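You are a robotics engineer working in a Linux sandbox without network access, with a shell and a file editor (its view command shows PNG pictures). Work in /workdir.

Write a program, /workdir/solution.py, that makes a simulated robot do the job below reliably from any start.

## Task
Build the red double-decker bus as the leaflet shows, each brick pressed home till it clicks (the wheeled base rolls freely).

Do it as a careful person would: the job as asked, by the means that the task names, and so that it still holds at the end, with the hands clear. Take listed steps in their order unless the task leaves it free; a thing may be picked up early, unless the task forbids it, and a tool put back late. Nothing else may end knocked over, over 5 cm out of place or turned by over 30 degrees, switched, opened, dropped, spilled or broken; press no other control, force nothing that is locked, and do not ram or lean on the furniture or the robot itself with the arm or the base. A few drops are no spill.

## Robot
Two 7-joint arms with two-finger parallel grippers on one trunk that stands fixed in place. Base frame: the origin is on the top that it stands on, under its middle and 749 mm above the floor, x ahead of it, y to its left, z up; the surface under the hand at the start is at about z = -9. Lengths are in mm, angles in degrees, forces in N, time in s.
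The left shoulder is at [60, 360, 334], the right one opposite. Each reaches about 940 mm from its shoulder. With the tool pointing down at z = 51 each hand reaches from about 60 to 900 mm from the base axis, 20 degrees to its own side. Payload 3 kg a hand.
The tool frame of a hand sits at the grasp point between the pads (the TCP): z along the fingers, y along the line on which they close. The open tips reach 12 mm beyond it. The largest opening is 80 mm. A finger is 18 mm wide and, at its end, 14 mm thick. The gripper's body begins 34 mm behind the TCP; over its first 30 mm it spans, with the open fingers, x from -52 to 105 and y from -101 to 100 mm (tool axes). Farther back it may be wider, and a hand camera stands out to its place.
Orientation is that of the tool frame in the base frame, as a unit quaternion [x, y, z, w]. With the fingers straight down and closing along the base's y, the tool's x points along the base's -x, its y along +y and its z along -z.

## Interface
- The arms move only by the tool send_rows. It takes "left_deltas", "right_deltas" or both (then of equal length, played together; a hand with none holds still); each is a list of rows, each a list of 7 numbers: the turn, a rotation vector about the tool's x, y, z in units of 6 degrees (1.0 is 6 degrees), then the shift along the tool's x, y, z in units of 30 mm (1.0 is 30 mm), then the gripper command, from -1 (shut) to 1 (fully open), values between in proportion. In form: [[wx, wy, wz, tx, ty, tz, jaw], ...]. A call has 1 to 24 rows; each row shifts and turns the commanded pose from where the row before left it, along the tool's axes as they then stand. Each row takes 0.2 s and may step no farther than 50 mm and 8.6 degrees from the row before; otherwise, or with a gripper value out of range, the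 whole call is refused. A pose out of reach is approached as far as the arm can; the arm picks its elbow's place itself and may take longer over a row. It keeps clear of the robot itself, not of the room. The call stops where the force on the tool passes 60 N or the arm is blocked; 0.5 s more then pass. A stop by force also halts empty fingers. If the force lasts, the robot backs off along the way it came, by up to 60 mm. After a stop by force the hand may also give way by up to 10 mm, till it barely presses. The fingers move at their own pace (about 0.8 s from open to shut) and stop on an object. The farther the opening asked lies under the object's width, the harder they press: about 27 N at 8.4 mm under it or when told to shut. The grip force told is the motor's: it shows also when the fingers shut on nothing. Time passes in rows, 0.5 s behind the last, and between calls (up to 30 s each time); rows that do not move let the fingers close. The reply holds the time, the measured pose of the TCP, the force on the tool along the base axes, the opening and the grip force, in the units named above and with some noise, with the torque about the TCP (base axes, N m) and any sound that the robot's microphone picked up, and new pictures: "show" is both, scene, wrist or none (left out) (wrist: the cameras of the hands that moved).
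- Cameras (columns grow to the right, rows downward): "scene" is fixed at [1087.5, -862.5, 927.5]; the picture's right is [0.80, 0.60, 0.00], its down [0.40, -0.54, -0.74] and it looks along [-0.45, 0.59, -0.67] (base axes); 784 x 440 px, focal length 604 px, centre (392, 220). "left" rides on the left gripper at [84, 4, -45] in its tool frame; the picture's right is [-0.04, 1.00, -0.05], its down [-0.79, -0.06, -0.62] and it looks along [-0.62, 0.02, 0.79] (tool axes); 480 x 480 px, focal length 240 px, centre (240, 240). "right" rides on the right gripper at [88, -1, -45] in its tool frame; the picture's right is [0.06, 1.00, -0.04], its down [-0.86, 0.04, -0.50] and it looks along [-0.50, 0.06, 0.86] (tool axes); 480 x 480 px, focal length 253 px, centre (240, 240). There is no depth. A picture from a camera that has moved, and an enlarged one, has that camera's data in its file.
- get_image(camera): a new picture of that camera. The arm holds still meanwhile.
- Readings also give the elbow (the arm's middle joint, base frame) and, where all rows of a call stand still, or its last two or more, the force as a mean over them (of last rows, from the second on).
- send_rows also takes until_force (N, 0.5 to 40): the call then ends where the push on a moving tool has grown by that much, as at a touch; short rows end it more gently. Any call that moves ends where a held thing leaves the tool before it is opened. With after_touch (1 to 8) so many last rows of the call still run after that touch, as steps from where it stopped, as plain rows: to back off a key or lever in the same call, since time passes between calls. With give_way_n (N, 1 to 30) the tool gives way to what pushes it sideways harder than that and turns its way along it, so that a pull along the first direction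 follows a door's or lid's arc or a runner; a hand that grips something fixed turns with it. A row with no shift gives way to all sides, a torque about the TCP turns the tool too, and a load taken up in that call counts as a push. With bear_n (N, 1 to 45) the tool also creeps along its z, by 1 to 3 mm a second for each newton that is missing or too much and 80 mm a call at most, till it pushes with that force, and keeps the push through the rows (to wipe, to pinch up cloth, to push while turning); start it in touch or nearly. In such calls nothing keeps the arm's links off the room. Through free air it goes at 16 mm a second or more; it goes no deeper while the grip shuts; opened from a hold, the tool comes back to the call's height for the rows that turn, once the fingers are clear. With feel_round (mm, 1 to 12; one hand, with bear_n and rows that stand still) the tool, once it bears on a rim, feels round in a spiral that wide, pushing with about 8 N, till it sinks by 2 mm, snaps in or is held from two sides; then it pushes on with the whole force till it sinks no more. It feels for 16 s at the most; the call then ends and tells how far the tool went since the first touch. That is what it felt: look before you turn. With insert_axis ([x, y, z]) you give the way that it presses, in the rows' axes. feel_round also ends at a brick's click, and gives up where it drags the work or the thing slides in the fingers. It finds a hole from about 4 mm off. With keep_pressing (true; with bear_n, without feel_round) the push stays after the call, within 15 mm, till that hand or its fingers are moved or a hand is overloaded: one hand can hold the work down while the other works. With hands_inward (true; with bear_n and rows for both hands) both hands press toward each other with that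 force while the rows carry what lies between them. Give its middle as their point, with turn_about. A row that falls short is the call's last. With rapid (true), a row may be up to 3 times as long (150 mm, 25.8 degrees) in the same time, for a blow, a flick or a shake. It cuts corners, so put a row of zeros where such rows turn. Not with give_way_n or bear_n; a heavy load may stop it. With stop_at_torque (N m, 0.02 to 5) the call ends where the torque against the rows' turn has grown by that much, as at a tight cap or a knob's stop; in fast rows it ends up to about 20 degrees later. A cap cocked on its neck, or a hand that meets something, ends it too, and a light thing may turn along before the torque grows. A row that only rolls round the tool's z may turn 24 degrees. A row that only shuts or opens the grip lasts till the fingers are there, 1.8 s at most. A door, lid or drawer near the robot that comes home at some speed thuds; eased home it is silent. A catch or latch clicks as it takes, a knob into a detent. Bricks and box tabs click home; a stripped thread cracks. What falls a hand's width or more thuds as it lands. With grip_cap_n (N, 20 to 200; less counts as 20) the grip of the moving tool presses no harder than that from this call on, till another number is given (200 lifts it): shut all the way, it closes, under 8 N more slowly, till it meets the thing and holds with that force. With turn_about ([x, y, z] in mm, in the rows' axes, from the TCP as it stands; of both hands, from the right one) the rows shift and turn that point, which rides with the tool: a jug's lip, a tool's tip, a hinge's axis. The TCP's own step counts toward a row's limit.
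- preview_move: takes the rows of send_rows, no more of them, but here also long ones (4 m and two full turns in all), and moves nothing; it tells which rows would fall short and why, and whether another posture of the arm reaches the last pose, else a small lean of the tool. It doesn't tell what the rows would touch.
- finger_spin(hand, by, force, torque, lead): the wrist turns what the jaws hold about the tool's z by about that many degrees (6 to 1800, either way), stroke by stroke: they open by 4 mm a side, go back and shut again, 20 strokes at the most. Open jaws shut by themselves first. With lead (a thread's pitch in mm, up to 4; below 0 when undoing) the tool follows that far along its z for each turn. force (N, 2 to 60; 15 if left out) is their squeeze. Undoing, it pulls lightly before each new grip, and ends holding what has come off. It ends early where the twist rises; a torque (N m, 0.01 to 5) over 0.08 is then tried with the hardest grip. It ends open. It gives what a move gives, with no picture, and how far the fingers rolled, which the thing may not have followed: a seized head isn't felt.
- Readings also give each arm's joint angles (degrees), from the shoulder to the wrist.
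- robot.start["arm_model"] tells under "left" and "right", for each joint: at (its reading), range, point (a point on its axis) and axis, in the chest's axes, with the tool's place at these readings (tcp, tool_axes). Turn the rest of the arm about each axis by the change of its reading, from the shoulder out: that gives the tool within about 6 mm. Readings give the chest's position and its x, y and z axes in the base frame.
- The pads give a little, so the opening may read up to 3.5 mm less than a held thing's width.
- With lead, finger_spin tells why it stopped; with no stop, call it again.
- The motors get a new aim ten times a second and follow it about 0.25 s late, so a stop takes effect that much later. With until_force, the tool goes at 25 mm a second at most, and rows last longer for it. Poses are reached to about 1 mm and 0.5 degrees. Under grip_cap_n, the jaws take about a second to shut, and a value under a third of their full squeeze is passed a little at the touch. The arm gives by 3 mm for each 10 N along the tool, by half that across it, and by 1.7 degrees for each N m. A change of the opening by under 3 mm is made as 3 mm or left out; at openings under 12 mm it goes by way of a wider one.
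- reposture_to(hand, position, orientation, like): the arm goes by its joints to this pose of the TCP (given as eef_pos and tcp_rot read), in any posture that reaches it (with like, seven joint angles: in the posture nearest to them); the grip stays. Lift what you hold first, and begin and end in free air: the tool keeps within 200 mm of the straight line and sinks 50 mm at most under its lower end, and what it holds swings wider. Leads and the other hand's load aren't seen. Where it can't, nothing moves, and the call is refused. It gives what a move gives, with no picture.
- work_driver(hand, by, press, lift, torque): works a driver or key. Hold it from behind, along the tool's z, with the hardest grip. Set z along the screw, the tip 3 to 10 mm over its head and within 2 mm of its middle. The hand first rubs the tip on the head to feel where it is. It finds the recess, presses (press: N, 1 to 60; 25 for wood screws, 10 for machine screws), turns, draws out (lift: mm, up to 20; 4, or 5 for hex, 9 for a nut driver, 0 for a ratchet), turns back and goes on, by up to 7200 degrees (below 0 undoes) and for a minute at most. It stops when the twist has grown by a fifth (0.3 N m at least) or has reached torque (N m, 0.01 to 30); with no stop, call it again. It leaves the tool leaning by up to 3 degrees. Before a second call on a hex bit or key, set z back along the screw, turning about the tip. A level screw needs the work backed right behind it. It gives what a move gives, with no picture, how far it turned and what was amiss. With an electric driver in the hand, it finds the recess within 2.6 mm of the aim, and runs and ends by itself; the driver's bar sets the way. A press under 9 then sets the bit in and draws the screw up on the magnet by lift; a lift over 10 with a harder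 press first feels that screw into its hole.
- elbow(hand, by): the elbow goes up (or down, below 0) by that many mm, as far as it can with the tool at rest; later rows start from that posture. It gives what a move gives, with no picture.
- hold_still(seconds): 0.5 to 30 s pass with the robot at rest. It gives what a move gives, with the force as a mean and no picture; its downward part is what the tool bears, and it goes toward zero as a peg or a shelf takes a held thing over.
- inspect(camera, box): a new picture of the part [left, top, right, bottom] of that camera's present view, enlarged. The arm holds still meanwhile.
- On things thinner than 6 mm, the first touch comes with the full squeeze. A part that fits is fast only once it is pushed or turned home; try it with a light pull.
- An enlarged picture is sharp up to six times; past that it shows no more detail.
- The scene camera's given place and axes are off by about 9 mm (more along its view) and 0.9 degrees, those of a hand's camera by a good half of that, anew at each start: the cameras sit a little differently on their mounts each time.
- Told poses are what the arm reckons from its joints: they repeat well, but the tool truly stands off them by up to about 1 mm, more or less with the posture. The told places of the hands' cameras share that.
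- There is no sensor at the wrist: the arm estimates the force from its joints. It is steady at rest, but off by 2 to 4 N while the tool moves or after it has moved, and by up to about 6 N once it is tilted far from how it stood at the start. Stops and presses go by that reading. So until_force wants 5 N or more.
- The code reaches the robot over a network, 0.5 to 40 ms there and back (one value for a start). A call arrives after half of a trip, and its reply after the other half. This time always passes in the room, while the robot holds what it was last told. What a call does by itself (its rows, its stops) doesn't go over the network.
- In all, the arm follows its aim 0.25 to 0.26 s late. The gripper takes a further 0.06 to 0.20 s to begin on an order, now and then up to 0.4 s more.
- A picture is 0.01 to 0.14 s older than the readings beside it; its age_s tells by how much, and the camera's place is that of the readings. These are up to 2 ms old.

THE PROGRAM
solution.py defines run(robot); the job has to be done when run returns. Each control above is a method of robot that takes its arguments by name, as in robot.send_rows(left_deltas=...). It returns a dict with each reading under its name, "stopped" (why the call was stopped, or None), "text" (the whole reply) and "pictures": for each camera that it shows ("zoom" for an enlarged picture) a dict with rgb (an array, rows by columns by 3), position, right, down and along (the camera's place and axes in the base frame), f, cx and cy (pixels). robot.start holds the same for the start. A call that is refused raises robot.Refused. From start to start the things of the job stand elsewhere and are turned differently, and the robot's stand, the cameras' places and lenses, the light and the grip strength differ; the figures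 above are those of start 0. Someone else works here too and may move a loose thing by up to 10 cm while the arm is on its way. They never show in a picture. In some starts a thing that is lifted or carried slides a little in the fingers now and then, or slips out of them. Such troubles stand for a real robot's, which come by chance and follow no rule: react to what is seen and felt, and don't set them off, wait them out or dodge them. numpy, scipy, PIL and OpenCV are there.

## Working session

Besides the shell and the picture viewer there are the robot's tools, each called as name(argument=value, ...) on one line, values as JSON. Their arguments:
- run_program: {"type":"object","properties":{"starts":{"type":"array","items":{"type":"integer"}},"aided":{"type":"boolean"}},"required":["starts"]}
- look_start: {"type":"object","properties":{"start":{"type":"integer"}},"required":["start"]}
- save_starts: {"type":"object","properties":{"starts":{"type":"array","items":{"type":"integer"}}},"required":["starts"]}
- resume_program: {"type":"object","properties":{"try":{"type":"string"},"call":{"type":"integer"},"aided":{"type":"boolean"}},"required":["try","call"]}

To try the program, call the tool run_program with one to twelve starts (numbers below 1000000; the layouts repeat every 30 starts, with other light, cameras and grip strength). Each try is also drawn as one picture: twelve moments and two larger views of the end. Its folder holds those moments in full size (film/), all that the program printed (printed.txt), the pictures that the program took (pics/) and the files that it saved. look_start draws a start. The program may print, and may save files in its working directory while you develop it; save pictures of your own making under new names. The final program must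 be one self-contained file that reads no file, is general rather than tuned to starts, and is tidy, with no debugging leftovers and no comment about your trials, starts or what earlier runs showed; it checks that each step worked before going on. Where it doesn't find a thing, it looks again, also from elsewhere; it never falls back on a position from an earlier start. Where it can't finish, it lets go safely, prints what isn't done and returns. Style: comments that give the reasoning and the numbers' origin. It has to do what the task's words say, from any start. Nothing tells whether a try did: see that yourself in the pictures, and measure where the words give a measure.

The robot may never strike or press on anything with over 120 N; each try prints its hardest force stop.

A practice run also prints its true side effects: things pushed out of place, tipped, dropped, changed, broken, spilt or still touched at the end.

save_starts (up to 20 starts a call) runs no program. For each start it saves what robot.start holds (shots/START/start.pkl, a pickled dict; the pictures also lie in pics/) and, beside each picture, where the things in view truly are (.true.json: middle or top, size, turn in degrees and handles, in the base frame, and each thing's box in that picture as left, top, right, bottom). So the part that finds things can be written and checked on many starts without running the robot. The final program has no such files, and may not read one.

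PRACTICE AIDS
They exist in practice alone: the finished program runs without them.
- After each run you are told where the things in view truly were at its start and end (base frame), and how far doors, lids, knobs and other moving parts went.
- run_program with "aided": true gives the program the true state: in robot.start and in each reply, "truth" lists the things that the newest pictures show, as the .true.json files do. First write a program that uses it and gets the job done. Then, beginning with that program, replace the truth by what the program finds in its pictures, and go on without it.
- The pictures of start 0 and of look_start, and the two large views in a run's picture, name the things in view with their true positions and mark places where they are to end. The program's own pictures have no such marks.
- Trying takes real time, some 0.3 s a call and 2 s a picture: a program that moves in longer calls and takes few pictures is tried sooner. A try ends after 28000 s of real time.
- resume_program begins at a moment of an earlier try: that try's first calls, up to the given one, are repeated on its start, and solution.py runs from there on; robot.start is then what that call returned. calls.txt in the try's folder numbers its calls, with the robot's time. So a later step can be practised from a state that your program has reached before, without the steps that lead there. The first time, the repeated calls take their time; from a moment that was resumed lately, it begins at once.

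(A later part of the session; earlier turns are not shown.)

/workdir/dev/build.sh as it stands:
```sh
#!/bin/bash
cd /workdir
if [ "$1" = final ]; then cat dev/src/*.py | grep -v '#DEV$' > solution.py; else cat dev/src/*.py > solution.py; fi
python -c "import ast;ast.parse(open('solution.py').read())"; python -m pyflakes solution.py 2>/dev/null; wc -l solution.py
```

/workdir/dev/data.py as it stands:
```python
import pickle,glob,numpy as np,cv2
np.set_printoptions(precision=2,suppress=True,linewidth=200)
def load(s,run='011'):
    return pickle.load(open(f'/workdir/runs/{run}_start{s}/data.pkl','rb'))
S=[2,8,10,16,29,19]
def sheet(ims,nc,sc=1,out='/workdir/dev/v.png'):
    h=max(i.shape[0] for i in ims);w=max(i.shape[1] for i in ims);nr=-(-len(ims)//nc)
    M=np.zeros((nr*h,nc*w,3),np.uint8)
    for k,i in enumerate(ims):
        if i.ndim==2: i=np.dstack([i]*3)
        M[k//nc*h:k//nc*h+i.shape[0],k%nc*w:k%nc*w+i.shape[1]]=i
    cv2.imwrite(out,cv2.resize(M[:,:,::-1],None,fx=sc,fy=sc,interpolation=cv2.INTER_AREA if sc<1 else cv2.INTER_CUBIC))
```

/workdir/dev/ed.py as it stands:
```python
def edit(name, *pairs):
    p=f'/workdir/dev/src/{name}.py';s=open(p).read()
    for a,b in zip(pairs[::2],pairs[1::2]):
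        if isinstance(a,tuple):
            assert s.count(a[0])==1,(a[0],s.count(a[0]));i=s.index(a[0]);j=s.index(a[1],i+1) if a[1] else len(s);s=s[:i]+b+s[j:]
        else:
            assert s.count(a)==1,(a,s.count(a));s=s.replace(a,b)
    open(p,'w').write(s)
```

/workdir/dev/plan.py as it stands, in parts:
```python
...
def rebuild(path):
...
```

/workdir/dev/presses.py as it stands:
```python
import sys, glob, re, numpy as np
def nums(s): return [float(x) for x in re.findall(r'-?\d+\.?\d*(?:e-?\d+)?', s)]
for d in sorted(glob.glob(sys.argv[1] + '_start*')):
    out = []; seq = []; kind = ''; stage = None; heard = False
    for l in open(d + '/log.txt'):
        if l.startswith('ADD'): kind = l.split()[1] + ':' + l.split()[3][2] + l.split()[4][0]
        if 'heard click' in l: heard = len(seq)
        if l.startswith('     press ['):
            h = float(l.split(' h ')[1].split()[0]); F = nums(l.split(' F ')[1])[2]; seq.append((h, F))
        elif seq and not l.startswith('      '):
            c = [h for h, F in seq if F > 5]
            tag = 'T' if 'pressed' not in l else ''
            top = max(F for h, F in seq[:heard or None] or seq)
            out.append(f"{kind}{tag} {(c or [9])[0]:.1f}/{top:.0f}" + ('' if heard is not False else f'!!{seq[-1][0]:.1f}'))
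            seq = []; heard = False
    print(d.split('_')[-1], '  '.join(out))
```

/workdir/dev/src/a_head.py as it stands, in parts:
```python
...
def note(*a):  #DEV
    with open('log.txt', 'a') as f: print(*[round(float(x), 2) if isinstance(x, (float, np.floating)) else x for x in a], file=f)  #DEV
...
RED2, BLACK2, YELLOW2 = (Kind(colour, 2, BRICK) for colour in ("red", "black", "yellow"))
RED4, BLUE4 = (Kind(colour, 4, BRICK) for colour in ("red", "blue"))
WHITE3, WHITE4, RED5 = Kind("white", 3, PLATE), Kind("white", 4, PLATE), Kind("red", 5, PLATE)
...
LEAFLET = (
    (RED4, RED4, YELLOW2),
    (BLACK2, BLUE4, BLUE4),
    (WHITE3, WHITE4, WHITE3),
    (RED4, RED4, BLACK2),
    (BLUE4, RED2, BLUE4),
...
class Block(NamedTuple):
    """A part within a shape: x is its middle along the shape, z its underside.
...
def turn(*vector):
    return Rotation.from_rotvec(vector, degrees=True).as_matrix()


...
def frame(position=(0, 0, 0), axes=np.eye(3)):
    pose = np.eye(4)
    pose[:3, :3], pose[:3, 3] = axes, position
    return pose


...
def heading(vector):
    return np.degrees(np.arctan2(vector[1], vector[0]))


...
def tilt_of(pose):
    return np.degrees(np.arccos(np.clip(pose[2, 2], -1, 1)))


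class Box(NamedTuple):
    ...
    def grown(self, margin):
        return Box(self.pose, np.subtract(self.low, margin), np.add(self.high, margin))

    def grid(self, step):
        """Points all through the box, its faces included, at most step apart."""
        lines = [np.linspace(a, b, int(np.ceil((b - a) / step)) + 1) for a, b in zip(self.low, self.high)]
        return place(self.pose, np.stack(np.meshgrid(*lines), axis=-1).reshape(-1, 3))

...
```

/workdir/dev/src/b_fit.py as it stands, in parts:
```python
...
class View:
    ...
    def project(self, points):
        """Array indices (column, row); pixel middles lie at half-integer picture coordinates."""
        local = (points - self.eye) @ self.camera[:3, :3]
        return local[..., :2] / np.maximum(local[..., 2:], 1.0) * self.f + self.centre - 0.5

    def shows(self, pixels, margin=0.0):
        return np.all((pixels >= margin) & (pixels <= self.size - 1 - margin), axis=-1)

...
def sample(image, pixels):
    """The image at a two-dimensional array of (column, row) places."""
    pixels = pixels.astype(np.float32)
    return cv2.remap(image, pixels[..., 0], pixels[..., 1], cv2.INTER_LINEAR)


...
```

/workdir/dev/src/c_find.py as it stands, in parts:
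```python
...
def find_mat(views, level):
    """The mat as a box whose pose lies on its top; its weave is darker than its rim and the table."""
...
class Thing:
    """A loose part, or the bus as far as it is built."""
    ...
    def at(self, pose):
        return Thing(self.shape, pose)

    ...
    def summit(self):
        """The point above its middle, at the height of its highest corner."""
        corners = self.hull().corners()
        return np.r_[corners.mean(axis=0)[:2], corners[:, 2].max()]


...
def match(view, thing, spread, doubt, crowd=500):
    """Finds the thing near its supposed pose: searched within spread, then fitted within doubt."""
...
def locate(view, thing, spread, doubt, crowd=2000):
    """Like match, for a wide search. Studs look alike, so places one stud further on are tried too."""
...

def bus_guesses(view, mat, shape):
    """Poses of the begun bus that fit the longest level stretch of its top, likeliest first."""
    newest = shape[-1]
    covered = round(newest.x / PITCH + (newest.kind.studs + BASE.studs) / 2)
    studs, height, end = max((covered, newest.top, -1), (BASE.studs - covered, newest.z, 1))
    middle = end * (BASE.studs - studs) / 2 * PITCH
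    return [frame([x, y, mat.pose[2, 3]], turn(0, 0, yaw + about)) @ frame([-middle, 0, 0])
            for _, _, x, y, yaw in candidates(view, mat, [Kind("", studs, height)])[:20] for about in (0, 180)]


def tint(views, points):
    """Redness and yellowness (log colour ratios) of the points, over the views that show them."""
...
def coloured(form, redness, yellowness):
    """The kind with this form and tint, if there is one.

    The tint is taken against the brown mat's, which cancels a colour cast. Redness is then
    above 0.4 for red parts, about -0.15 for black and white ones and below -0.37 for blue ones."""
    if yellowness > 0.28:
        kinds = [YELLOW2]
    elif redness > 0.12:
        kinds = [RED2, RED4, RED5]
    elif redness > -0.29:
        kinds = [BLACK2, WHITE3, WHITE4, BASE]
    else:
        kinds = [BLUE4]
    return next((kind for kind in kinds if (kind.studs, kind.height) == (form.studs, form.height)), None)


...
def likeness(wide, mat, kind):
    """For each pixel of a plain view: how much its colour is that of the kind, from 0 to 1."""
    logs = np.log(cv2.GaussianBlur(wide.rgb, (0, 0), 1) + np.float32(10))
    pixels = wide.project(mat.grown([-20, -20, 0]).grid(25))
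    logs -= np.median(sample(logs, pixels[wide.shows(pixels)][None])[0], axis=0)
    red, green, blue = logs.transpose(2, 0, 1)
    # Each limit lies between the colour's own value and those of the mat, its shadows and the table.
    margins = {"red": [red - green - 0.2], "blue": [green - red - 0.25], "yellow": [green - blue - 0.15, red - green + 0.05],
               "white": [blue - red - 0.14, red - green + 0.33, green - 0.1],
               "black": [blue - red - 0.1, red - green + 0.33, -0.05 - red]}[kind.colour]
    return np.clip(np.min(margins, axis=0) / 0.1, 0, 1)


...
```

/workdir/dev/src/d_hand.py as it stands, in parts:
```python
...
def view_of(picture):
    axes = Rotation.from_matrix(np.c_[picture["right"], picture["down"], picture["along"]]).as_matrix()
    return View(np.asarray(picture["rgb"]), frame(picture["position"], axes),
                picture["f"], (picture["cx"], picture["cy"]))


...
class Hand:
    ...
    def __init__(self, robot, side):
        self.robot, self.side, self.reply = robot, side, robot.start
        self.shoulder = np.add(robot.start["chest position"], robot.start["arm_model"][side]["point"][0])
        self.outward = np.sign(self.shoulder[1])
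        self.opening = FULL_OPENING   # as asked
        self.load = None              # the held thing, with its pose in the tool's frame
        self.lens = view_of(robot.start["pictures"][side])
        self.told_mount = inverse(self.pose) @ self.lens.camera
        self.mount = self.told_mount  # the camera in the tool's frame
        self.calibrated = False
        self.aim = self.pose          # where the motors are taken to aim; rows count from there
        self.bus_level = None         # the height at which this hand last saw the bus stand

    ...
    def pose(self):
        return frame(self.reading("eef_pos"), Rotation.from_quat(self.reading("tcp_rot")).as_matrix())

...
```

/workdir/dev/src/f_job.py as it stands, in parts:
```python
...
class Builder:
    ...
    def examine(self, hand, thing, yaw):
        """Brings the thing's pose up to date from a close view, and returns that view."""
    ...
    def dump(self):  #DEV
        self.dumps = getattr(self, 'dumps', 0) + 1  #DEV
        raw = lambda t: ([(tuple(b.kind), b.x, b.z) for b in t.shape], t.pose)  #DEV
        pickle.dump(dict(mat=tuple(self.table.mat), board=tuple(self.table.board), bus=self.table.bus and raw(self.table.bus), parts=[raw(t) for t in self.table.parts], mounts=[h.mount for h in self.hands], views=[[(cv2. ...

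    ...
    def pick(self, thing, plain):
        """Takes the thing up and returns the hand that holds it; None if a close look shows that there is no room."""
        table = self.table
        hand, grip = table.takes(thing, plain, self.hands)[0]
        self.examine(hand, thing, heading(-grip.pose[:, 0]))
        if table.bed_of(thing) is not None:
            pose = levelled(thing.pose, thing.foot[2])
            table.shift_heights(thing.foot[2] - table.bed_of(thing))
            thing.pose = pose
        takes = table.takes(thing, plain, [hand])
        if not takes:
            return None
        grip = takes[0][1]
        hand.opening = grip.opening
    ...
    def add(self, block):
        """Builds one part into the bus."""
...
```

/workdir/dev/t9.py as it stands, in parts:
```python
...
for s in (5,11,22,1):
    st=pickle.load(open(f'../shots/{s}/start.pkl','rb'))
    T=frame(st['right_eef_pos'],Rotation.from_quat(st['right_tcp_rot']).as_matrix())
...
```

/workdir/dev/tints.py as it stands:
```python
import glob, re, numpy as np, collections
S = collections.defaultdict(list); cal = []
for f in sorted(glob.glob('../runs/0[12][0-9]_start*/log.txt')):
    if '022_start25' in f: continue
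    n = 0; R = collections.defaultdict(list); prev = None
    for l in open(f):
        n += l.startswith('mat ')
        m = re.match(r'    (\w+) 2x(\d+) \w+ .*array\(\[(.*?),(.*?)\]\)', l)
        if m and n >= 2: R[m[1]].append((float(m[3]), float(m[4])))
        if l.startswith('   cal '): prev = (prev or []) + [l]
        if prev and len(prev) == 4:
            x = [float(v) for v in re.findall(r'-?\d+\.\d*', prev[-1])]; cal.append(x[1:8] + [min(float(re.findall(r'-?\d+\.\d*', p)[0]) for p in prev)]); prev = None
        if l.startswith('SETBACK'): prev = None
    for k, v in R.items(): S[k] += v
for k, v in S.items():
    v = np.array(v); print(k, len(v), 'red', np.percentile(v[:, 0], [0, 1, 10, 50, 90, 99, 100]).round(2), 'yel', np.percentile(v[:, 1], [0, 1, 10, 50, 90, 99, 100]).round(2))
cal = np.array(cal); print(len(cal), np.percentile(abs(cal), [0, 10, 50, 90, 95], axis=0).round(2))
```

View /workdir/runs/024_start180/film.png

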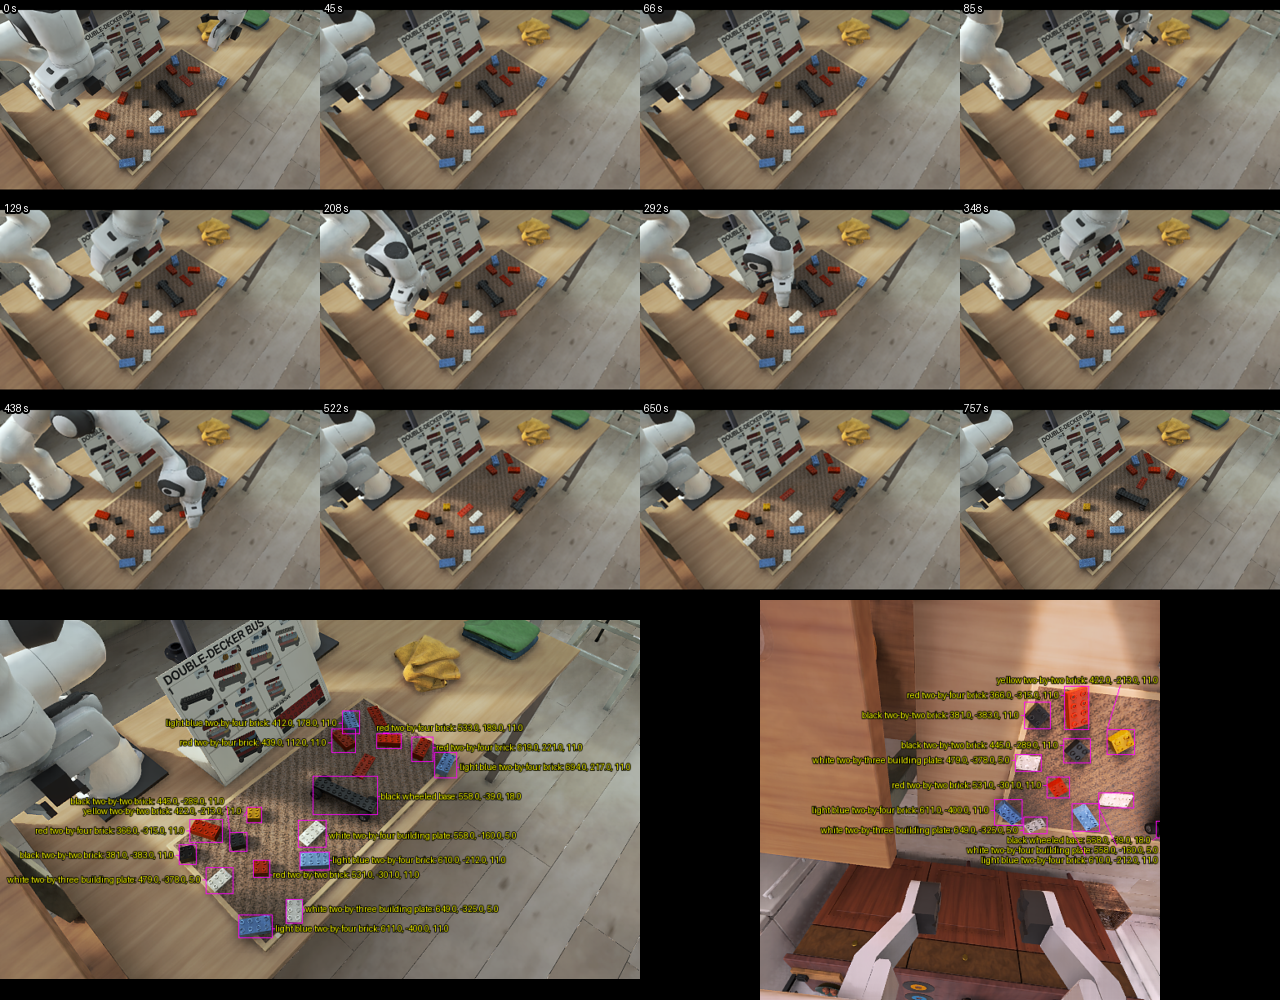

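```bash
cd /workdir; sed -n 1,75p runs/024_start180/log.txt | grep -E "^mat|red|yellow|cal" | cut -c1-170; cd dev; cat vs.py; python vs.py ../runs/024_start180/survey1.pkl
```

```text
mat [514.45 -57.66   0.  ] -4.2 [168.55 346.91   0.  ] 0.66 board [308.67  16.53  -9.  ] -1.2 0.8
    red 2x5 plate [ 365.6 -175.9    0.8] 114 tilt 2 (array([0.78, 0.28]), [0.66, 0.36], [171, 260])
    red 2x4 brick [440.7 113.   -1. ] 164 tilt 0 (array([0.72, 0.16]), [0.84, 0.81], [366, 640])
    red 2x5 plate [543.  108.8  -0.3] 169 tilt 1 (array([0.62, 0.04]), [0.85, 0.82], [256, 794])
    red 2x5 plate [530.6 188.6   0.6] 36 tilt 4 (array([0.81, 0.24]), [0.54, 0.55], [242, 318])
    yellow 2x2 brick [373.8 -79.5  -0.4] 42 tilt 1 (array([0.11, 0.99]), [0.85, 0.8], [405])
    yellow 2x2 brick [676.  -29.9  -9.9] 50 tilt 3 (array([1.  , 0.37]), [0.56, 0.5], [152])
    yellow 2x2 brick [ 530.2 -297.8   -0.3] 131 tilt 1 (array([0.96, 0.45]), [0.77, 0.74], [346])
    yellow 2x2 brick [ 353.5 -318.2   -0.6] 22 tilt 7 (array([0.92, 0.44]), [0.58, 0.64], [220])
    yellow 2x2 brick [ 384.2 -305.1   -0.7] 21 tilt 1 (array([0.93, 0.43]), [0.67, 0.7], [284])
    yellow 2x2 brick [648.4 -64.1   1.6] 49 tilt 19 (array([0.96, 0.33]), [0.56, 0.14], [82])
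   cal left blue 2x4 brick 0.89 [-0.  0. -0.  0.  0. -0.] 0.0 [412.04 173.69   0.85]
   cal left blue 2x4 brick 0.83 [ 1.98 -3.6  -2.99 -0.19 -0.34 -0.29] 0.72 [410.66 177.4    1.39]
   cal left blue 2x4 brick 0.9 [ 2.51 -5.14 -1.34 -0.22 -0.47 -0.22] 1.03 [410.59 177.36  -0.82]
   cal left blue 2x4 brick 0.94 [ 2.7  -5.14 -1.83 -0.27 -0.59 -0.21] 1.19 [410.36 177.2   -0.27]
   cal right blue 2x4 brick 0.85 [-0. -0. -0.  0.  0.  0.] 0.0 [405.9  180.25  -3.97]
   cal right blue 2x4 brick 0.86 [-3.05 -3.48 -2.   -0.07 -0.15 -0.03] 0.7 [410.16 177.17  -3.94]
   cal right blue 2x4 brick 0.88 [-3.52 -1.08 -6.03 -0.13 -0.11 -0.09] 1.21 [410.17 177.15   0.86]
   cal right blue 2x4 brick 0.94 [-3.97 -1.3  -5.03 -0.05 -0.08 -0.12] 1.01 [410.58 176.87  -0.21]
mat [512.14 -63.1   -0.21] -4.13 [169.73 349.43   0.  ] 0.67 board [304.86  13.03  -9.21] -1.37 0.81
    red 2x4 brick [438.  110.8  -0.4] 165 tilt 0 (array([0.72, 0.16]), [0.84, 0.84], [318, 661])
    yellow 2x2 brick [ 367.5 -191.     0. ] 115 tilt 8 (array([0.93, 0.37]), [0.66, 0.48], [186])
    red 2x5 plate [539.8 106.1  -0.4] 169 tilt 1 (array([0.61, 0.05]), [0.85, 0.83], [210, 806])
    yellow 2x2 brick [543.8 198.   -0.3] 36 tilt 1 (array([0.87, 0.3 ]), [0.62, 0.66], [141, 247])
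    yellow 2x2 brick [676.8 -35.5  -7.4] 48 tilt 6 (array([1.  , 0.39]), [0.61, 0.5], [174])
    yellow 2x2 brick [ 349.5 -321.6   -0.3] 21 tilt 2 (array([0.92, 0.44]), [0.61, 0.63], [229])
    yellow 2x2 brick [370.3 -82.9  -0.3] 132 tilt 0 (array([0.11, 0.98]), [0.8, 0.85], [406])
    yellow 2x2 brick [ 531.5 -302.6   -0.6] 42 tilt 0 (array([0.95, 0.44]), [0.79, 0.77], [344])
    yellow 2x2 brick [519.4 178.1  -0.5] 36 tilt 0 (array([0.87, 0.31]), [0.74, 0.7], [316])
    yellow 2x2 brick [647.9 -67.    1. ] 49 tilt 19 (array([0.97, 0.33]), [0.6, 0.13], [107])
    yellow 2x2 brick [ 380.6 -311.2   -0.3] 21 tilt 0 (array([0.94, 0.44]), [0.68, 0.71], [293])
mat [512.33 -62.61  -0.21] -3.96 [169.83 349.64   0.  ] 0.68 board [304.13  12.05  -9.21] -1.25 0.81
    red 2x4 brick [437.9 111.   -0.5] 165 tilt 0 (array([0.75, 0.2 ]), [0.85, 0.85], [333, 682])
    yellow 2x2 brick [ 366.1 -188.5   -0.2] 115 tilt 4 (array([0.95, 0.39]), [0.68, 0.48], [199])
    yellow 2x2 brick [ 529.2 -302.8   -0.3] 42 tilt 0 (array([1.  , 0.49]), [0.81, 0.78], [376])
    red 2x5 plate [662.7 -48.   -0.4] 49 tilt 0 (array([0.93, 0.26]), [0.84, 0.79], [195, 752])
    red 2x5 plate [540.3 105.5  -0.9] 168 tilt 0 (array([0.71, 0.1 ]), [0.81, 0.83], [749])
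    yellow 2x2 brick [ 364.2 -315.5   -0. ] 21 tilt 1 (array([1.04, 0.59]), [0.68, 0.52], [210])
    yellow 2x2 brick [369.6 -83.3  -0.3] 132 tilt 0 (array([0.1, 1. ]), [0.86, 0.81], [412])
    red 2x4 brick [530.5 188.8  -0.5] 36 tilt 2 (array([0.71, 0.16]), [0.75, 0.89], [213, 382])
   hunt red 2x4 brick still missing 1 (array([ 363.81, -315.68,   -0.21]), np.float64(8.537736462515939e-07))
   hunt red 2x4 brick still missing 1 (array([ 363.81, -315.68,   -0.21]), np.float64(8.537736462515939e-07))
from plan import *
ims=[]
for p in sys.argv[1:]:
    b=rebuild(p);t=b.table
    for w,v in b.views:
        im=overlay(v,[(x.shape,x.pose) for x in t.parts+[t.bus]])
        px=v.project(t.mat.grown([45,45,0]).corners());lo=np.clip(px.min(0),0,1920).astype(int);hi=np.clip(px.max(0),0,1920).astype(int)
        ims.append(cv2.resize(im[max(0,hi[1]-1000):hi[1]],(1920,1000)))
cv2.imwrite('v.png',cv2.resize(np.vstack(ims),None,fx=.62,fy=.62,interpolation=cv2.INTER_AREA)[...,::-1])
```

View /workdir/dev/v.png

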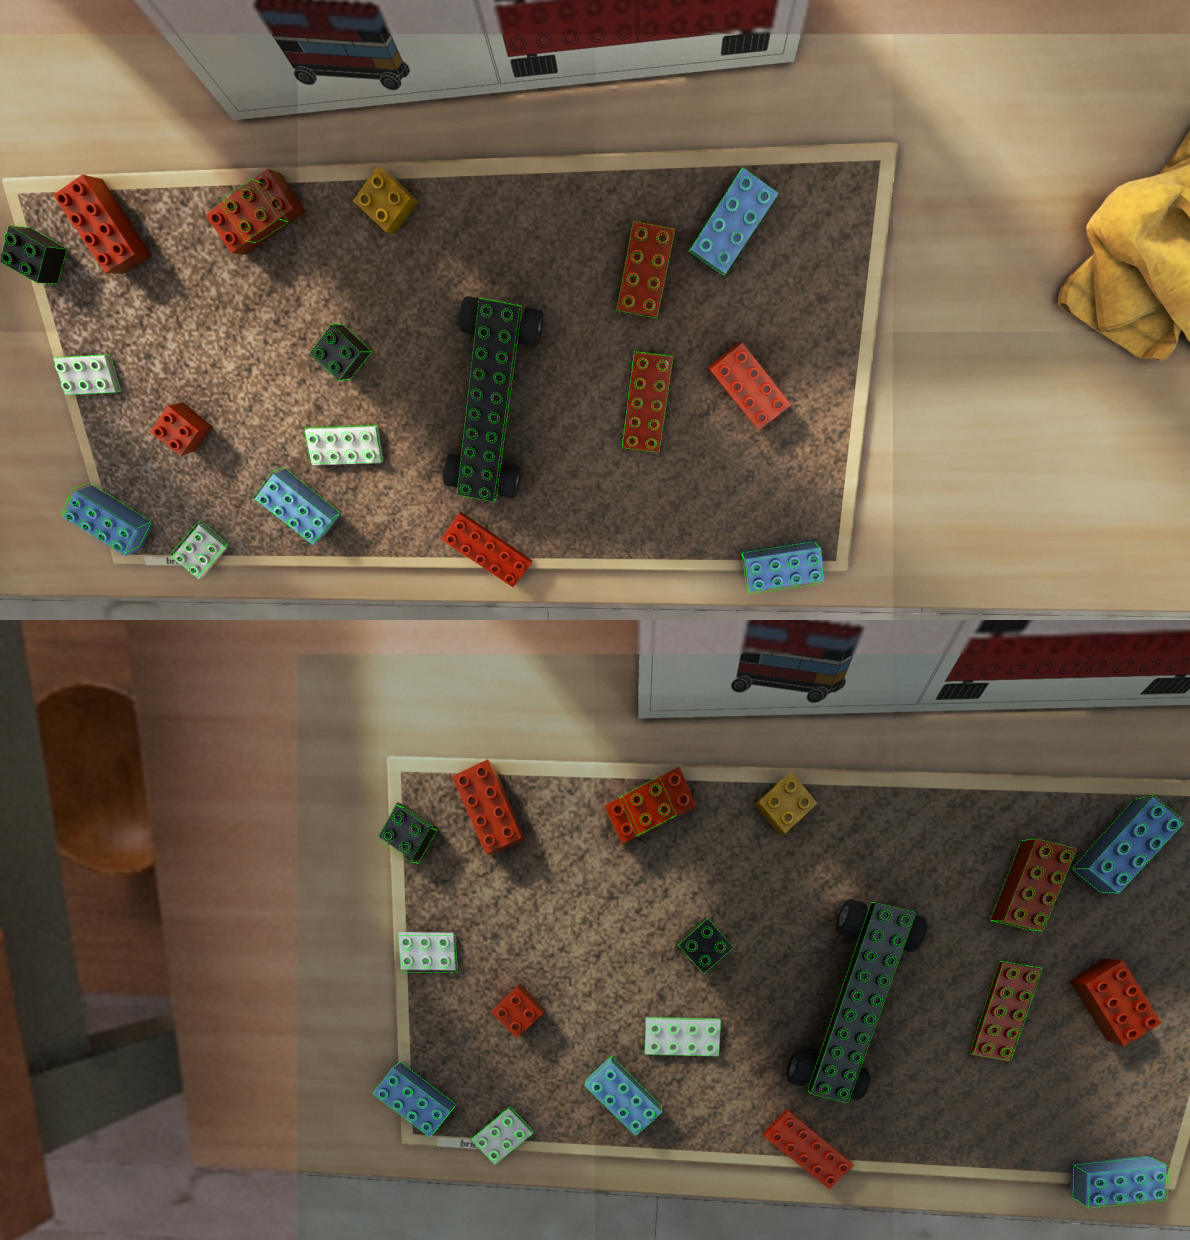

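save_starts(starts=[1000,1001,1002,1004,1005,1006,1007,1008,1009,1010,1011,1012,1013,1014,1015,1016,1017,1018,1019,1020])

```text
shots/1000: start.pkl, pics/000_scene.true.json, pics/000_right.true.json, pics/000_left.true.json
shots/1001: start.pkl, pics/000_scene.true.json, pics/000_right.true.json, pics/000_left.true.json
shots/1002: start.pkl, pics/000_scene.true.json, pics/000_right.true.json, pics/000_left.true.json
shots/1004: start.pkl, pics/000_scene.true.json, pics/000_right.true.json, pics/000_left.true.json
shots/1005: start.pkl, pics/000_scene.true.json, pics/000_right.true.json, pics/000_left.true.json
shots/1006: start.pkl, pics/000_scene.true.json, pics/000_right.true.json, pics/000_left.true.json
shots/1007: start.pkl, pics/000_scene.true.json, pics/000_right.true.json, pics/000_left.true.json
shots/1008: start.pkl, pics/000_scene.true.json, pics/000_right.true.json, pics/000_left.true.json
shots/1009: start.pkl, pics/000_scene.true.json, pics/000_right.true.json, pics/000_left.true.json
shots/1010: start.pkl, pics/000_scene.true.json, pics/000_right.true.json, pics/000_left.true.json
shots/1011: start.pkl, pics/000_scene.true.json, pics/000_right.true.json, pics/000_left.true.json
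shots/1012: start.pkl, pics/000_scene.true.json, pics/000_right.true.json, pics/000_left.true.json
shots/1013: start.pkl, pics/000_scene.true.json, pics/000_right.true.json, pics/000_left.true.json
shots/1014: start.pkl, pics/000_scene.true.json, pics/000_right.true.json, pics/000_left.true.json
shots/1015: start.pkl, pics/000_scene.true.json, pics/000_right.true.json, pics/000_left.true.json
shots/1016: start.pkl, pics/000_scene.true.json, pics/000_right.true.json, pics/000_left.true.json
shots/1017: start.pkl, pics/000_scene.true.json, pics/000_right.true.json, pics/000_left.true.json
shots/1018: start.pkl, pics/000_scene.true.json, pics/000_right.true.json, pics/000_left.true.json
shots/1019: start.pkl, pics/000_scene.true.json, pics/000_right.true.json, pics/000_left.true.json
shots/1020: start.pkl, pics/000_scene.true.json, pics/000_right.true.json, pics/000_left.true.json
```

```bash
cd /workdir; ls shots/1000 shots/1000/pics; head -c 900 shots/1000/pics/*left*.true.json; cd dev; python tints.py | head -6
```

```text
shots/1000:
pics
start.pkl

shots/1000/pics:
000_left.json
000_left.png
000_left.true.json
000_right.json
000_right.png
000_right.true.json
000_scene.json
000_scene.png
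000_scene.true.json
{"time_s": 0.0, "things": [{"name": "black wheeled base", "centre": [466.0, 54.0, 19.0], "size": [160.0, 58.0, 36.0], "yaw": 2.0, "tilt": 0, "foot_top_z": [1.0, 37.0], "box": [53, 0, 114, 80]}, {"name": "red two-by-four brick", "centre": [628.0, 333.0, 13.0], "size": [64.0, 32.0, 23.0], "yaw": -179.0, "tilt": 0, "foot_top_z": [1.0, 25.0], "box": [296, 116, 328, 165]}, {"name": "red two-by-four brick", "centre": [680.0, -213.0, 13.0], "size": [64.0, 32.0, 23.0], "yaw": 105.0, "tilt": 0, "foot_top_z": [1.0, 25.0]}, {"name": "yellow two-by-two brick", "centre": [689.0, -139.0, 13.0], "size": [32.0, 32.0, 23.0], "yaw": 14.0, "tilt": 0, "foot_top_z": [1.0, 25.0], "box": [2, 174, 42, 201]}, {"name": "black two-by-two brick", "centre": [602.0, -314.0, 13.0], "size": [32.0, 32.0, 23.0], "yaw": -72.0, "tilt": 0, "foot_top_z": [1.0, 25.0]}, {"name": "light blue two-by-four brick", "centre": [642.0red 963 red [0.33 0.49 0.61 0.77 0.91 1.11 1.39] yel [-0.58 -0.48 -0.41 -0.25  0.02  0.26  0.28]
blue 562 red [-0.69 -0.64 -0.57 -0.49 -0.43 -0.17 -0.09] yel [-0.53 -0.52 -0.48 -0.37 -0.28 -0.23 -0.08]
white 438 red [-0.46 -0.29 -0.19 -0.15 -0.12 -0.09  0.08] yel [-0.4  -0.32 -0.27 -0.18 -0.12 -0.09 -0.08]
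yellow 167 red [-0.01  0.01  0.09  0.18  0.97  1.04  1.05] yel [0.28 0.29 0.33 0.51 0.89 1.68 1.76]
black 372 red [-0.48 -0.38 -0.21 -0.16 -0.12 -0.1  -0.09] yel [-0.42 -0.4  -0.27 -0.19 -0.15 -0.11 -0.09]
103 [[1.000e-02 6.000e-02 4.000e-02 0.000e+00 0.000e+00 0.000e+00 5.000e-01
```

save_starts(starts=[1021,1022,1023,1024,1025,1026,1027,1028,1029,2000,2001,2002,2003,2004,2005,2006,2007,2008,2009,2010])

```text
shots/1021: start.pkl, pics/000_scene.true.json, pics/000_right.true.json, pics/000_left.true.json
shots/1022: start.pkl, pics/000_scene.true.json, pics/000_right.true.json, pics/000_left.true.json
shots/1023: start.pkl, pics/000_scene.true.json, pics/000_right.true.json, pics/000_left.true.json
shots/1024: start.pkl, pics/000_scene.true.json, pics/000_right.true.json, pics/000_left.true.json
shots/1025: start.pkl, pics/000_scene.true.json, pics/000_right.true.json, pics/000_left.true.json
shots/1026: start.pkl, pics/000_scene.true.json, pics/000_right.true.json, pics/000_left.true.json
shots/1027: start.pkl, pics/000_scene.true.json, pics/000_right.true.json, pics/000_left.true.json
shots/1028: start.pkl, pics/000_scene.true.json, pics/000_right.true.json, pics/000_left.true.json
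shots/1029: start.pkl, pics/000_scene.true.json, pics/000_right.true.json, pics/000_left.true.json
shots/2000: start.pkl, pics/000_scene.true.json, pics/000_right.true.json, pics/000_left.true.json
shots/2001: start.pkl, pics/000_scene.true.json, pics/000_right.true.json, pics/000_left.true.json
shots/2002: start.pkl, pics/000_scene.true.json, pics/000_right.true.json, pics/000_left.true.json
shots/2003: start.pkl, pics/000_scene.true.json, pics/000_right.true.json, pics/000_left.true.json
shots/2004: start.pkl, pics/000_scene.true.json, pics/000_right.true.json, pics/000_left.true.json
shots/2005: start.pkl, pics/000_scene.true.json, pics/000_right.true.json, pics/000_left.true.json
shots/2006: start.pkl, pics/000_scene.true.json, pics/000_right.true.json, pics/000_left.true.json
shots/2007: start.pkl, pics/000_scene.true.json, pics/000_right.true.json, pics/000_left.true.json
shots/2008: start.pkl, pics/000_scene.true.json, pics/000_right.true.json, pics/000_left.true.json
shots/2009: start.pkl, pics/000_scene.true.json, pics/000_right.true.json, pics/000_left.true.json
shots/2010: start.pkl, pics/000_scene.true.json, pics/000_right.true.json, pics/000_left.true.json
```

save_starts(starts=[2011,2012,2013,2014,2015,2016,2017,2018,2019,2020,2021,2022,2023,2024,2025,2026,2027,2028,2029,500000])

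```text
shots/2011: start.pkl, pics/000_scene.true.json, pics/000_right.true.json, pics/000_left.true.json
shots/2012: start.pkl, pics/000_scene.true.json, pics/000_right.true.json, pics/000_left.true.json
shots/2013: start.pkl, pics/000_scene.true.json, pics/000_right.true.json, pics/000_left.true.json
shots/2014: start.pkl, pics/000_scene.true.json, pics/000_right.true.json, pics/000_left.true.json
shots/2015: start.pkl, pics/000_scene.true.json, pics/000_right.true.json, pics/000_left.true.json
shots/2016: start.pkl, pics/000_scene.true.json, pics/000_right.true.json, pics/000_left.true.json
shots/2017: start.pkl, pics/000_scene.true.json, pics/000_right.true.json, pics/000_left.true.json
shots/2018: start.pkl, pics/000_scene.true.json, pics/000_right.true.json, pics/000_left.true.json
shots/2019: start.pkl, pics/000_scene.true.json, pics/000_right.true.json, pics/000_left.true.json
shots/2020: start.pkl, pics/000_scene.true.json, pics/000_right.true.json, pics/000_left.true.json
shots/2021: start.pkl, pics/000_scene.true.json, pics/000_right.true.json, pics/000_left.true.json
shots/2022: start.pkl, pics/000_scene.true.json, pics/000_right.true.json, pics/000_left.true.json
shots/2023: start.pkl, pics/000_scene.true.json, pics/000_right.true.json, pics/000_left.true.json
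shots/2024: start.pkl, pics/000_scene.true.json, pics/000_right.true.json, pics/000_left.true.json
shots/2025: start.pkl, pics/000_scene.true.json, pics/000_right.true.json, pics/000_left.true.json
shots/2026: start.pkl, pics/000_scene.true.json, pics/000_right.true.json, pics/000_left.true.json
shots/2027: start.pkl, pics/000_scene.true.json, pics/000_right.true.json, pics/000_left.true.json
shots/2028: start.pkl, pics/000_scene.true.json, pics/000_right.true.json, pics/000_left.true.json
shots/2029: start.pkl, pics/000_scene.true.json, pics/000_right.true.json, pics/000_left.true.json
shots/500000: start.pkl, pics/000_scene.true.json, pics/000_right.true.json, pics/000_left.true.json
```

```bash
cd /workdir/dev; cat > t2.py <<'EOF'
from dv import *
import json,os,collections
rows=[];mats=collections.defaultdict(list)
for n in sorted(map(int,os.listdir('../shots'))):
    s=pickle.load(open(f'../shots/{n}/start.pkl','rb'))
    mat,mk=find_mat([view_of(p) for p in s['pictures'].values()],0.0);mats[n%30].append((n,*mat.pose[:2,3],heading(mat.pose[:,0]),mk))
    for side in('left','right'):
        v=view_of(s['pictures'][side]);g=mat.grown([-20,-20,0]).grid(25)
        if v.shows(v.project(g)).sum()<40: continue
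        mt=tint([v],g);px=v.project(g);ml=np.median(np.log(sample(v.rgb,px[v.shows(px)][None])[0]+10.),0)
        for t in json.load(open(f'../shots/{n}/pics/000_{side}.true.json'))['things']:
            if 'box' not in t or not('brick' in t['name'] or 'plate' in t['name']): continue
            l,tp,r,b=t['box']
            if min(l,tp)<3 or max(r,b)>476 or b>330: continue
            cx,cy=(l+r)//2,(tp+b)//2;p=np.log(v.rgb[cy-4:cy+5,cx-4:cx+5].reshape(-1,3)+10.)
            rows.append((n,t['name'].replace('light ','').split()[0],*(np.median(-np.diff(p,axis=1),0)-mt),np.median(p[:,1])-ml[1]))
pickle.dump(rows,open('tints2.pkl','wb'))
for k,v in mats.items():
    v=np.array(v);d=abs(v[:,1:4]-np.median(v[:,1:4],0))
    if (d>[25,25,4]).any(): print('MAT',k,v.round(1).tolist())
im=np.full((800,800,3),200,np.uint8);C=dict(red=(0,0,220),blue=(255,120,0),black=(0,0,0),white=(255,255,255),yellow=(0,220,255))
P=lambda a,b:(int(280+a*320),int(540-b*280))
for x in np.arange(-.8,1.9,.2): cv2.line(im,P(x,-1),P(x,2),(170,)*3);cv2.line(im,P(-1,x),P(2,x),(170,)*3);cv2.putText(im,'%.1f'%x,P(x,-.88),0,.4,0);cv2.putText(im,'%.1f'%x,P(-.86,x),0,.4,0)
for n,c,a,b,_ in rows: cv2.circle(im,P(a,b),2,C[c],-1)
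cv2.imwrite('v.png',im);print(len(rows))
EOF
time python t2.py
```

```text
MAT 0 [[0.0, 509.2, -47.6, -3.8, 0.5], [1020.0, 533.9, -73.7, -5.0, 0.6], [2010.0, 520.3, -97.1, -4.4, 0.5]]
MAT 12 [[12.0, 499.3, 77.7, 6.1, 0.6], [1002.0, 486.2, 104.4, 5.6, 0.6], [2022.0, 480.3, 72.0, 5.5, 0.4]]
MAT 24 [[24.0, 530.6, -27.4, -11.5, 0.5], [1014.0, 463.1, -1.3, -13.0, 0.4], [2004.0, 508.7, -27.9, -11.8, 0.5]]
1550
real	1m56.179s
user	1m49.389s
sys	0m14.309s
```

View /workdir/dev/v.png

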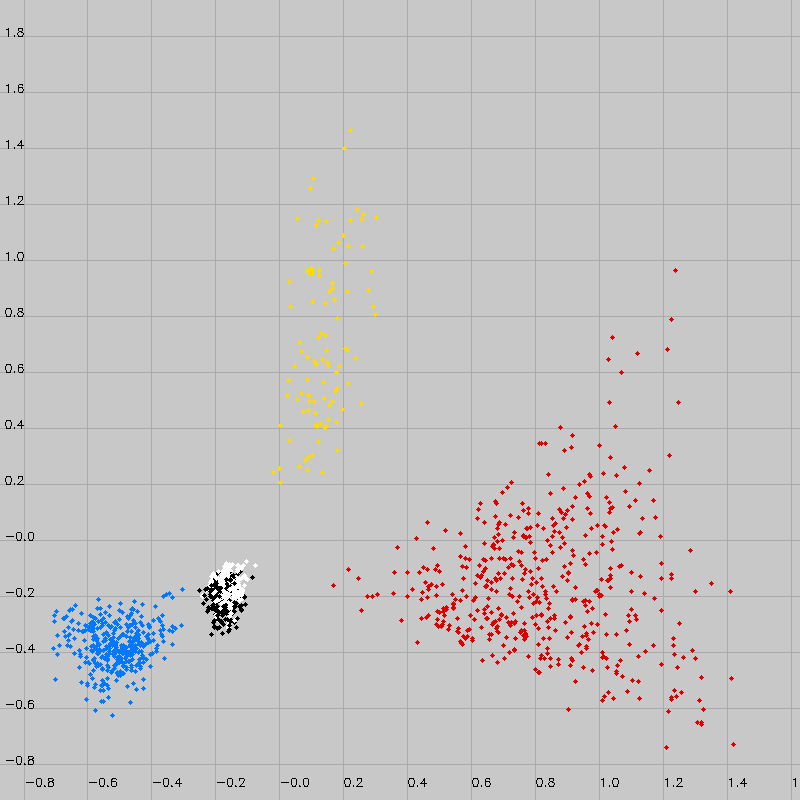

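```bash
cd /workdir/dev; cat > e6.py <<'EOF'
from ed import edit
edit('c_find', ("    The tint is taken against the brown mat's", "        kinds = [BLACK2, WHITE3"),
'''    The tint is taken against the brown mat's, which cancels a colour cast. Redness is then above
    0.15 for red parts, -0.25 to -0.07 for black and white ones and below -0.3 for blue ones.
    A red part may be yellowish too, but less so than it is red."""
    if yellowness > max(0.08, redness):
        kinds = [YELLOW2]
    elif redness > 0.05:
        kinds = [RED2, RED4, RED5]
    elif redness > -0.275:
''',
('''    margins = {"red"''', '''               "white": [blue - red'''), '''    margins = {"red": [red - green - 0.18, red + blue - 2 * green], "blue": [green - red - 0.25],
               "yellow": [green - blue - 0.15, 2 * green - red - blue, red - green + 0.05],
''',
'''def bus_guesses(''', '''def identify(view, part):
    """The part, or another kind of its colour under the same studs if a close view bears that out better."""
    rivals = [Thing((Block(kind),), part.pose @ frame(axes=turn(0, 0, yaw))
                    @ frame([(kind.length - part.kind.length) / 2, 0, part.kind.height - kind.height]))
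              for kind in dict.fromkeys(sum(LEAFLET, ())) if kind.colour == part.kind.colour and kind != part.kind
              for yaw in range(0, 360, 90 if part.kind.studs == 2 else 180)]
    return max([part] + rivals, key=lambda each: match(view, each, [0.5] * 6, [3] * 6, 100).evidence)


def bus_guesses(''')
edit('f_job', '''        self.examine(hand, thing, heading(-grip.pose[:, 0]))
''', '''        view = self.examine(hand, thing, heading(-grip.pose[:, 0]))
        if thing is not table.bus and tilt_of(thing.pose) < 45:
            actual = identify(view, thing)
            if actual is not thing:
                note('   REALLY', actual.kind)  #DEV
                thing.shape, thing.pose = actual.shape, actual.pose
                return None
''', "None if a close look shows that there is no room.", "None if a close look changes the plan.")
EOF
PYTHONPATH=. python e6.py; ./build.sh; cat data.py | head -20; ls ../runs/024_start180/pics | head -8; ls ../runs/024_start180/pics | wc -l; cat ../runs/024_start180/pics/$(ls ../runs/024_start180/pics | grep json | sed -n 100p)
```

```text
1905 solution.py
import pickle,glob,numpy as np,cv2
np.set_printoptions(precision=2,suppress=True,linewidth=200)
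def load(s,run='011'):
    return pickle.load(open(f'/workdir/runs/{run}_start{s}/data.pkl','rb'))
S=[2,8,10,16,29,19]
def sheet(ims,nc,sc=1,out='/workdir/dev/v.png'):
    h=max(i.shape[0] for i in ims);w=max(i.shape[1] for i in ims);nr=-(-len(ims)//nc)
    M=np.zeros((nr*h,nc*w,3),np.uint8)
    for k,i in enumerate(ims):
        if i.ndim==2: i=np.dstack([i]*3)
        M[k//nc*h:k//nc*h+i.shape[0],k%nc*w:k%nc*w+i.shape[1]]=i
    cv2.imwrite(out,cv2.resize(M[:,:,::-1],None,fx=sc,fy=sc,interpolation=cv2.INTER_AREA if sc<1 else cv2.INTER_CUBIC))
000_left.json
000_left.png
000_right.json
000_right.png
000_scene.json
000_scene.png
004_left.json
004_left.png
594
{"position": [487.1, 119.0, 517.1], "right": [0.076, 0.995, -0.0642], "down": [0.949, -0.0525, 0.3107], "along": [0.3058, -0.0845, -0.9483], "f": 996.2, "cx": 480.0, "cy": -8.0, "age_s": 0.118}
```

```bash
cd /workdir/dev; ls ../runs/024_start205/pics | sed -n 120,126p; cat > ti.py <<'EOF'
from plan import *
import json,os
gaps=[];wrong=[0,0]
for run in sys.argv[1:]:
    b=rebuild(run+'/survey1.pkl');t=b.table;done=set()
    for j in sorted(glob.glob(run+'/pics/*.json')):
        c=json.load(open(j))
        if c['f']<300 or not 120<c['position'][2]<165: continue
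        c['rgb']=cv2.imread(j[:-4]+'png')[...,::-1].copy();v=view_of(c)
        for p in t.parts:
            if p in done or p.kind.colour not in('red','white') or np.linalg.norm(v.project(p.summit())-240)>70: continue
            f=locate(v,p,[6,6,4,4,4,2],[20,20,14,15,15,20],1500)
            if f.mark<.7: continue
            done.add(p);q=p.at(f.pose);a=identify(v,q)
            ev=[]
            for k in dict.fromkeys(sum(LEAFLET,())):
                if k.colour==p.kind.colour and k!=p.kind:
                    r=Thing((Block(k),),q.pose@frame([(k.length-q.kind.length)/2,0,q.kind.height-k.height]));g=locate(v,r,[1]*6,[5]*6,100);ev.append(g.evidence/f.evidence)
                    if g.good: wrong[identify(v,r.at(g.pose)).kind==p.kind]+=1
            gaps.append(round(float(max(ev)),2))
            if a is not q: print('FALSE',run,p.kind,a.kind,f.mark)
print(sorted(gaps),wrong)
EOF
python ti.py ../runs/024_start{205,207,194,181,182} > h1.txt 2>&1 & python ti.py ../runs/024_start{185,199,209,191,193} > h2.txt 2>&1; wait; cat h1.txt h2.txt
```

```text
120_zoom.png
122_zoom.json
122_zoom.png
126_zoom.json
126_zoom.png
133_zoom.json
133_zoom.png
[0.35, 0.42, 0.59, 0.6, 0.6, 0.65, 0.66, 0.67, 0.68, 0.69, 0.69, 0.69, 0.7, 0.7, 0.7, 0.71, 0.71, 0.71, 0.72, 0.73, 0.73, 0.73, 0.73, 0.73, 0.73, 0.73, 0.74, 0.74, 0.74, 0.75, 0.75, 0.75, 0.76, 0.76, 0.76, 0.77, 0.77, 0.77, 0.78, 0.78, 0.78, 0.78, 0.81, 0.86] [0, 69]
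[0.47, 0.49, 0.52, 0.6, 0.6, 0.64, 0.67, 0.68, 0.68, 0.69, 0.7, 0.7, 0.7, 0.7, 0.71, 0.71, 0.71, 0.71, 0.71, 0.71, 0.71, 0.71, 0.71, 0.72, 0.72, 0.73, 0.73, 0.74, 0.74, 0.74, 0.75, 0.75, 0.75, 0.75, 0.75, 0.76, 0.77, 0.77, 0.77, 0.77, 0.77, 0.78, 0.78, 0.8] [0, 70]
```

```bash
cd /workdir/dev; python presses.py ../runs/024 | cut -c1-260; grep -c "hunt" ../runs/024_*/log.txt; ls ../runs/024_*/survey*.pkl | wc -l; grep -h "CHECK" ../runs/024_*/log.txt | awk '{print $2}' | sort | uniq -c
```

```text
start180 
start181 1:4b 3.6/22  2:4b 4.7/17!!4.6  2:4bT 1.9/18  3:2b 3.3/11  4:2b 4.3/14!!4.3  4:2b 3.1/11  5:4b 3.5/25  6:4b 3.3/23  7:3p 3.6/17  8:4p 3.0/21  9:3p 3.1/17  10:4b 2.7/18  11:4b 3.1/19  12:2b 4.1/14!!4.1  12:2bT 1.0/7  13:4b 3.5/22  14:2b 4.3/15!!4.1  14:
start182 1:4b 3.8/14  2:4b 3.0/16  3:2b 2.5/6  4:2b 1.8/7  5:4b 3.1/19  6:4b 3.1/14  7:3p 3.1/14  8:4p 3.1/13  9:3p 2.8/13  10:4b 3.3/14  11:4b 2.9/11  12:2b 4.2/17!!3.9  12:2b 2.4/6  13:4b 3.4/20  14:2b 2.5/7  15:4b 4.4/26  16:5p 3.1/16  17:5p 3.3/15
start185 1:4b 3.4/24  2:4b 3.3/21  3:2b 2.9/12  4:2b 2.9/37  5:4b 3.3/26  6:4b 3.1/20  7:3p 3.0/24  8:4p 3.2/34  9:3p 2.8/17  10:4b 3.0/24  11:4b 3.2/33  12:2b 2.9/15  13:4b 3.2/39  14:2b 2.9/10  15:4b 2.8/24  16:5p 3.1/28  17:5p 3.2/30
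start191 1:4b 3.4/16  2:4b 3.0/13  3:2b 2.8/6  4:2b 3.0/8  5:4b 3.1/16  6:4b 3.5/17  7:3p 3.0/10  8:4p 3.4/25  9:3p 3.0/15  10:4b 3.1/16  11:4b 3.0/13  12:2b 2.9/7  13:4b 3.1/22  14:2b 2.5/7  15:4b 2.9/14  16:5p 3.1/26  17:5p 3.1/16
start193 1:4b 3.3/22  2:4b 2.7/29  3:2b 2.6/11  4:2b 2.2/8  5:4b 3.3/23  6:4b 3.1/21  7:3p 2.4/12  8:4p 3.8/16!!3.6  8:4p 2.7/24  9:3p 3.0/29  10:4b 3.0/19  11:4b 2.9/21  12:2b 3.6/17!!3.5  12:2b 2.6/16  13:4b 3.4/16  14:2b 2.3/36  15:4b 2.4/32  16:5p 3.1/24  
start194 1:4b 2.6/10  2:4b 4.5/12!!4.3  2:4b 3.1/8  3:2b 9.0/4  4:2b -0.2/5  5:4b 4.2/15!!3.9  5:4b 2.9/11  6:4b 2.9/10  7:3p 2.6/8  8:4p 2.7/10  9:3p 6.2/14!!6.1  9:3p 2.7/8  10:4b 2.7/10  11:4b 3.1/10  12:2b 1.6/6  13:4b 3.4/10  14:2b 0.6/6  15:4b 3.3/11  16
start199 1:4b 2.5/26  2:4b 3.7/22  3:2b 2.5/10  4:2b 3.4/13  5:4b 3.8/22  6:4b 3.1/23  7:3p 2.9/16  8:4p 2.9/19  9:3p 2.8/15  10:4b 3.4/22  11:4b 3.0/25  12:2b 3.7/13!!3.8  12:2b 3.0/15  13:4b 2.8/18  14:2b 4.4/14  15:4b 2.9/30  16:5p 3.3/26  17:5p 3.0/45
start203 1:4b 3.9/12!!3.9  1:4b 4.1/18!!4.1  1:4b 3.3/23  2:4b 3.7/21  3:2b 2.8/10  4:2b 2.9/10  5:4b 2.8/22  6:4b 3.2/22  7:3p 3.3/18  8:4p 3.1/31  9:3p 3.2/17  10:4b 3.5/22  11:4b 3.4/23  12:2b 3.1/11  13:4b 3.0/23  14:2b 2.9/11  15:4b 3.5/19  16:5p 3.5/33  
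start205 1:4b 3.7/13  2:4b 2.8/12  3:2b 1.9/7  4:2b 1.4/6  5:4b 2.9/12  6:4b 3.2/9  7:3p 2.5/9  8:4p 2.8/12  9:3p 2.5/9  10:4b 2.3/14  11:4b 2.6/13  12:2b 1.5/7  13:4b 3.6/13  14:2b 1.5/6  15:4b 3.1/16  16:5p 3.2/17  17:5p 4.3/13!!4.2  17:5p 4.3/16!!4.2  17:5p
start207 1:4b 2.8/13  2:4b 3.3/12  3:2b 0.8/5  4:2b 1.7/8  5:4b 3.0/13  6:4b 4.3/16!!4.3  6:4b 2.9/13  7:3p 3.6/11  8:4p 3.4/13  9:3p 3.2/8  10:4b 4.2/13!!4.2  10:4bT -0.2/51!!-0.3  10:4b 3.7/17!!4.0  10:4b 4.0/16!!4.0  10:4b 4.2/23!!3.8  10:4b 3.2/14  11:4b 3
start209 1:4b 3.1/15  2:4b 3.8/22!!3.8  2:4bT 1.5/13  3:2b 1.5/7  4:2b 2.8/9  5:4b 3.2/22  6:4b 3.1/21  7:3p 3.3/14  8:4p 3.1/16  9:3p 3.1/11  10:4b 3.1/14  11:4b 3.1/17  12:2b 2.9/12  13:4b 3.1/18  14:2b 3.2/10  15:4b 3.1/14  16:5p 3.3/28  17:5p 4.0/12!!4.0  
../runs/024_start180/log.txt:15
../runs/024_start181/log.txt:0
../runs/024_start182/log.txt:0
../runs/024_start185/log.txt:0
../runs/024_start191/log.txt:0
../runs/024_start193/log.txt:0
../runs/024_start194/log.txt:0
../runs/024_start199/log.txt:0
../runs/024_start203/log.txt:0
../runs/024_start205/log.txt:0
../runs/024_start207/log.txt:0
../runs/024_start209/log.txt:0
35
      7 False
    187 True
```

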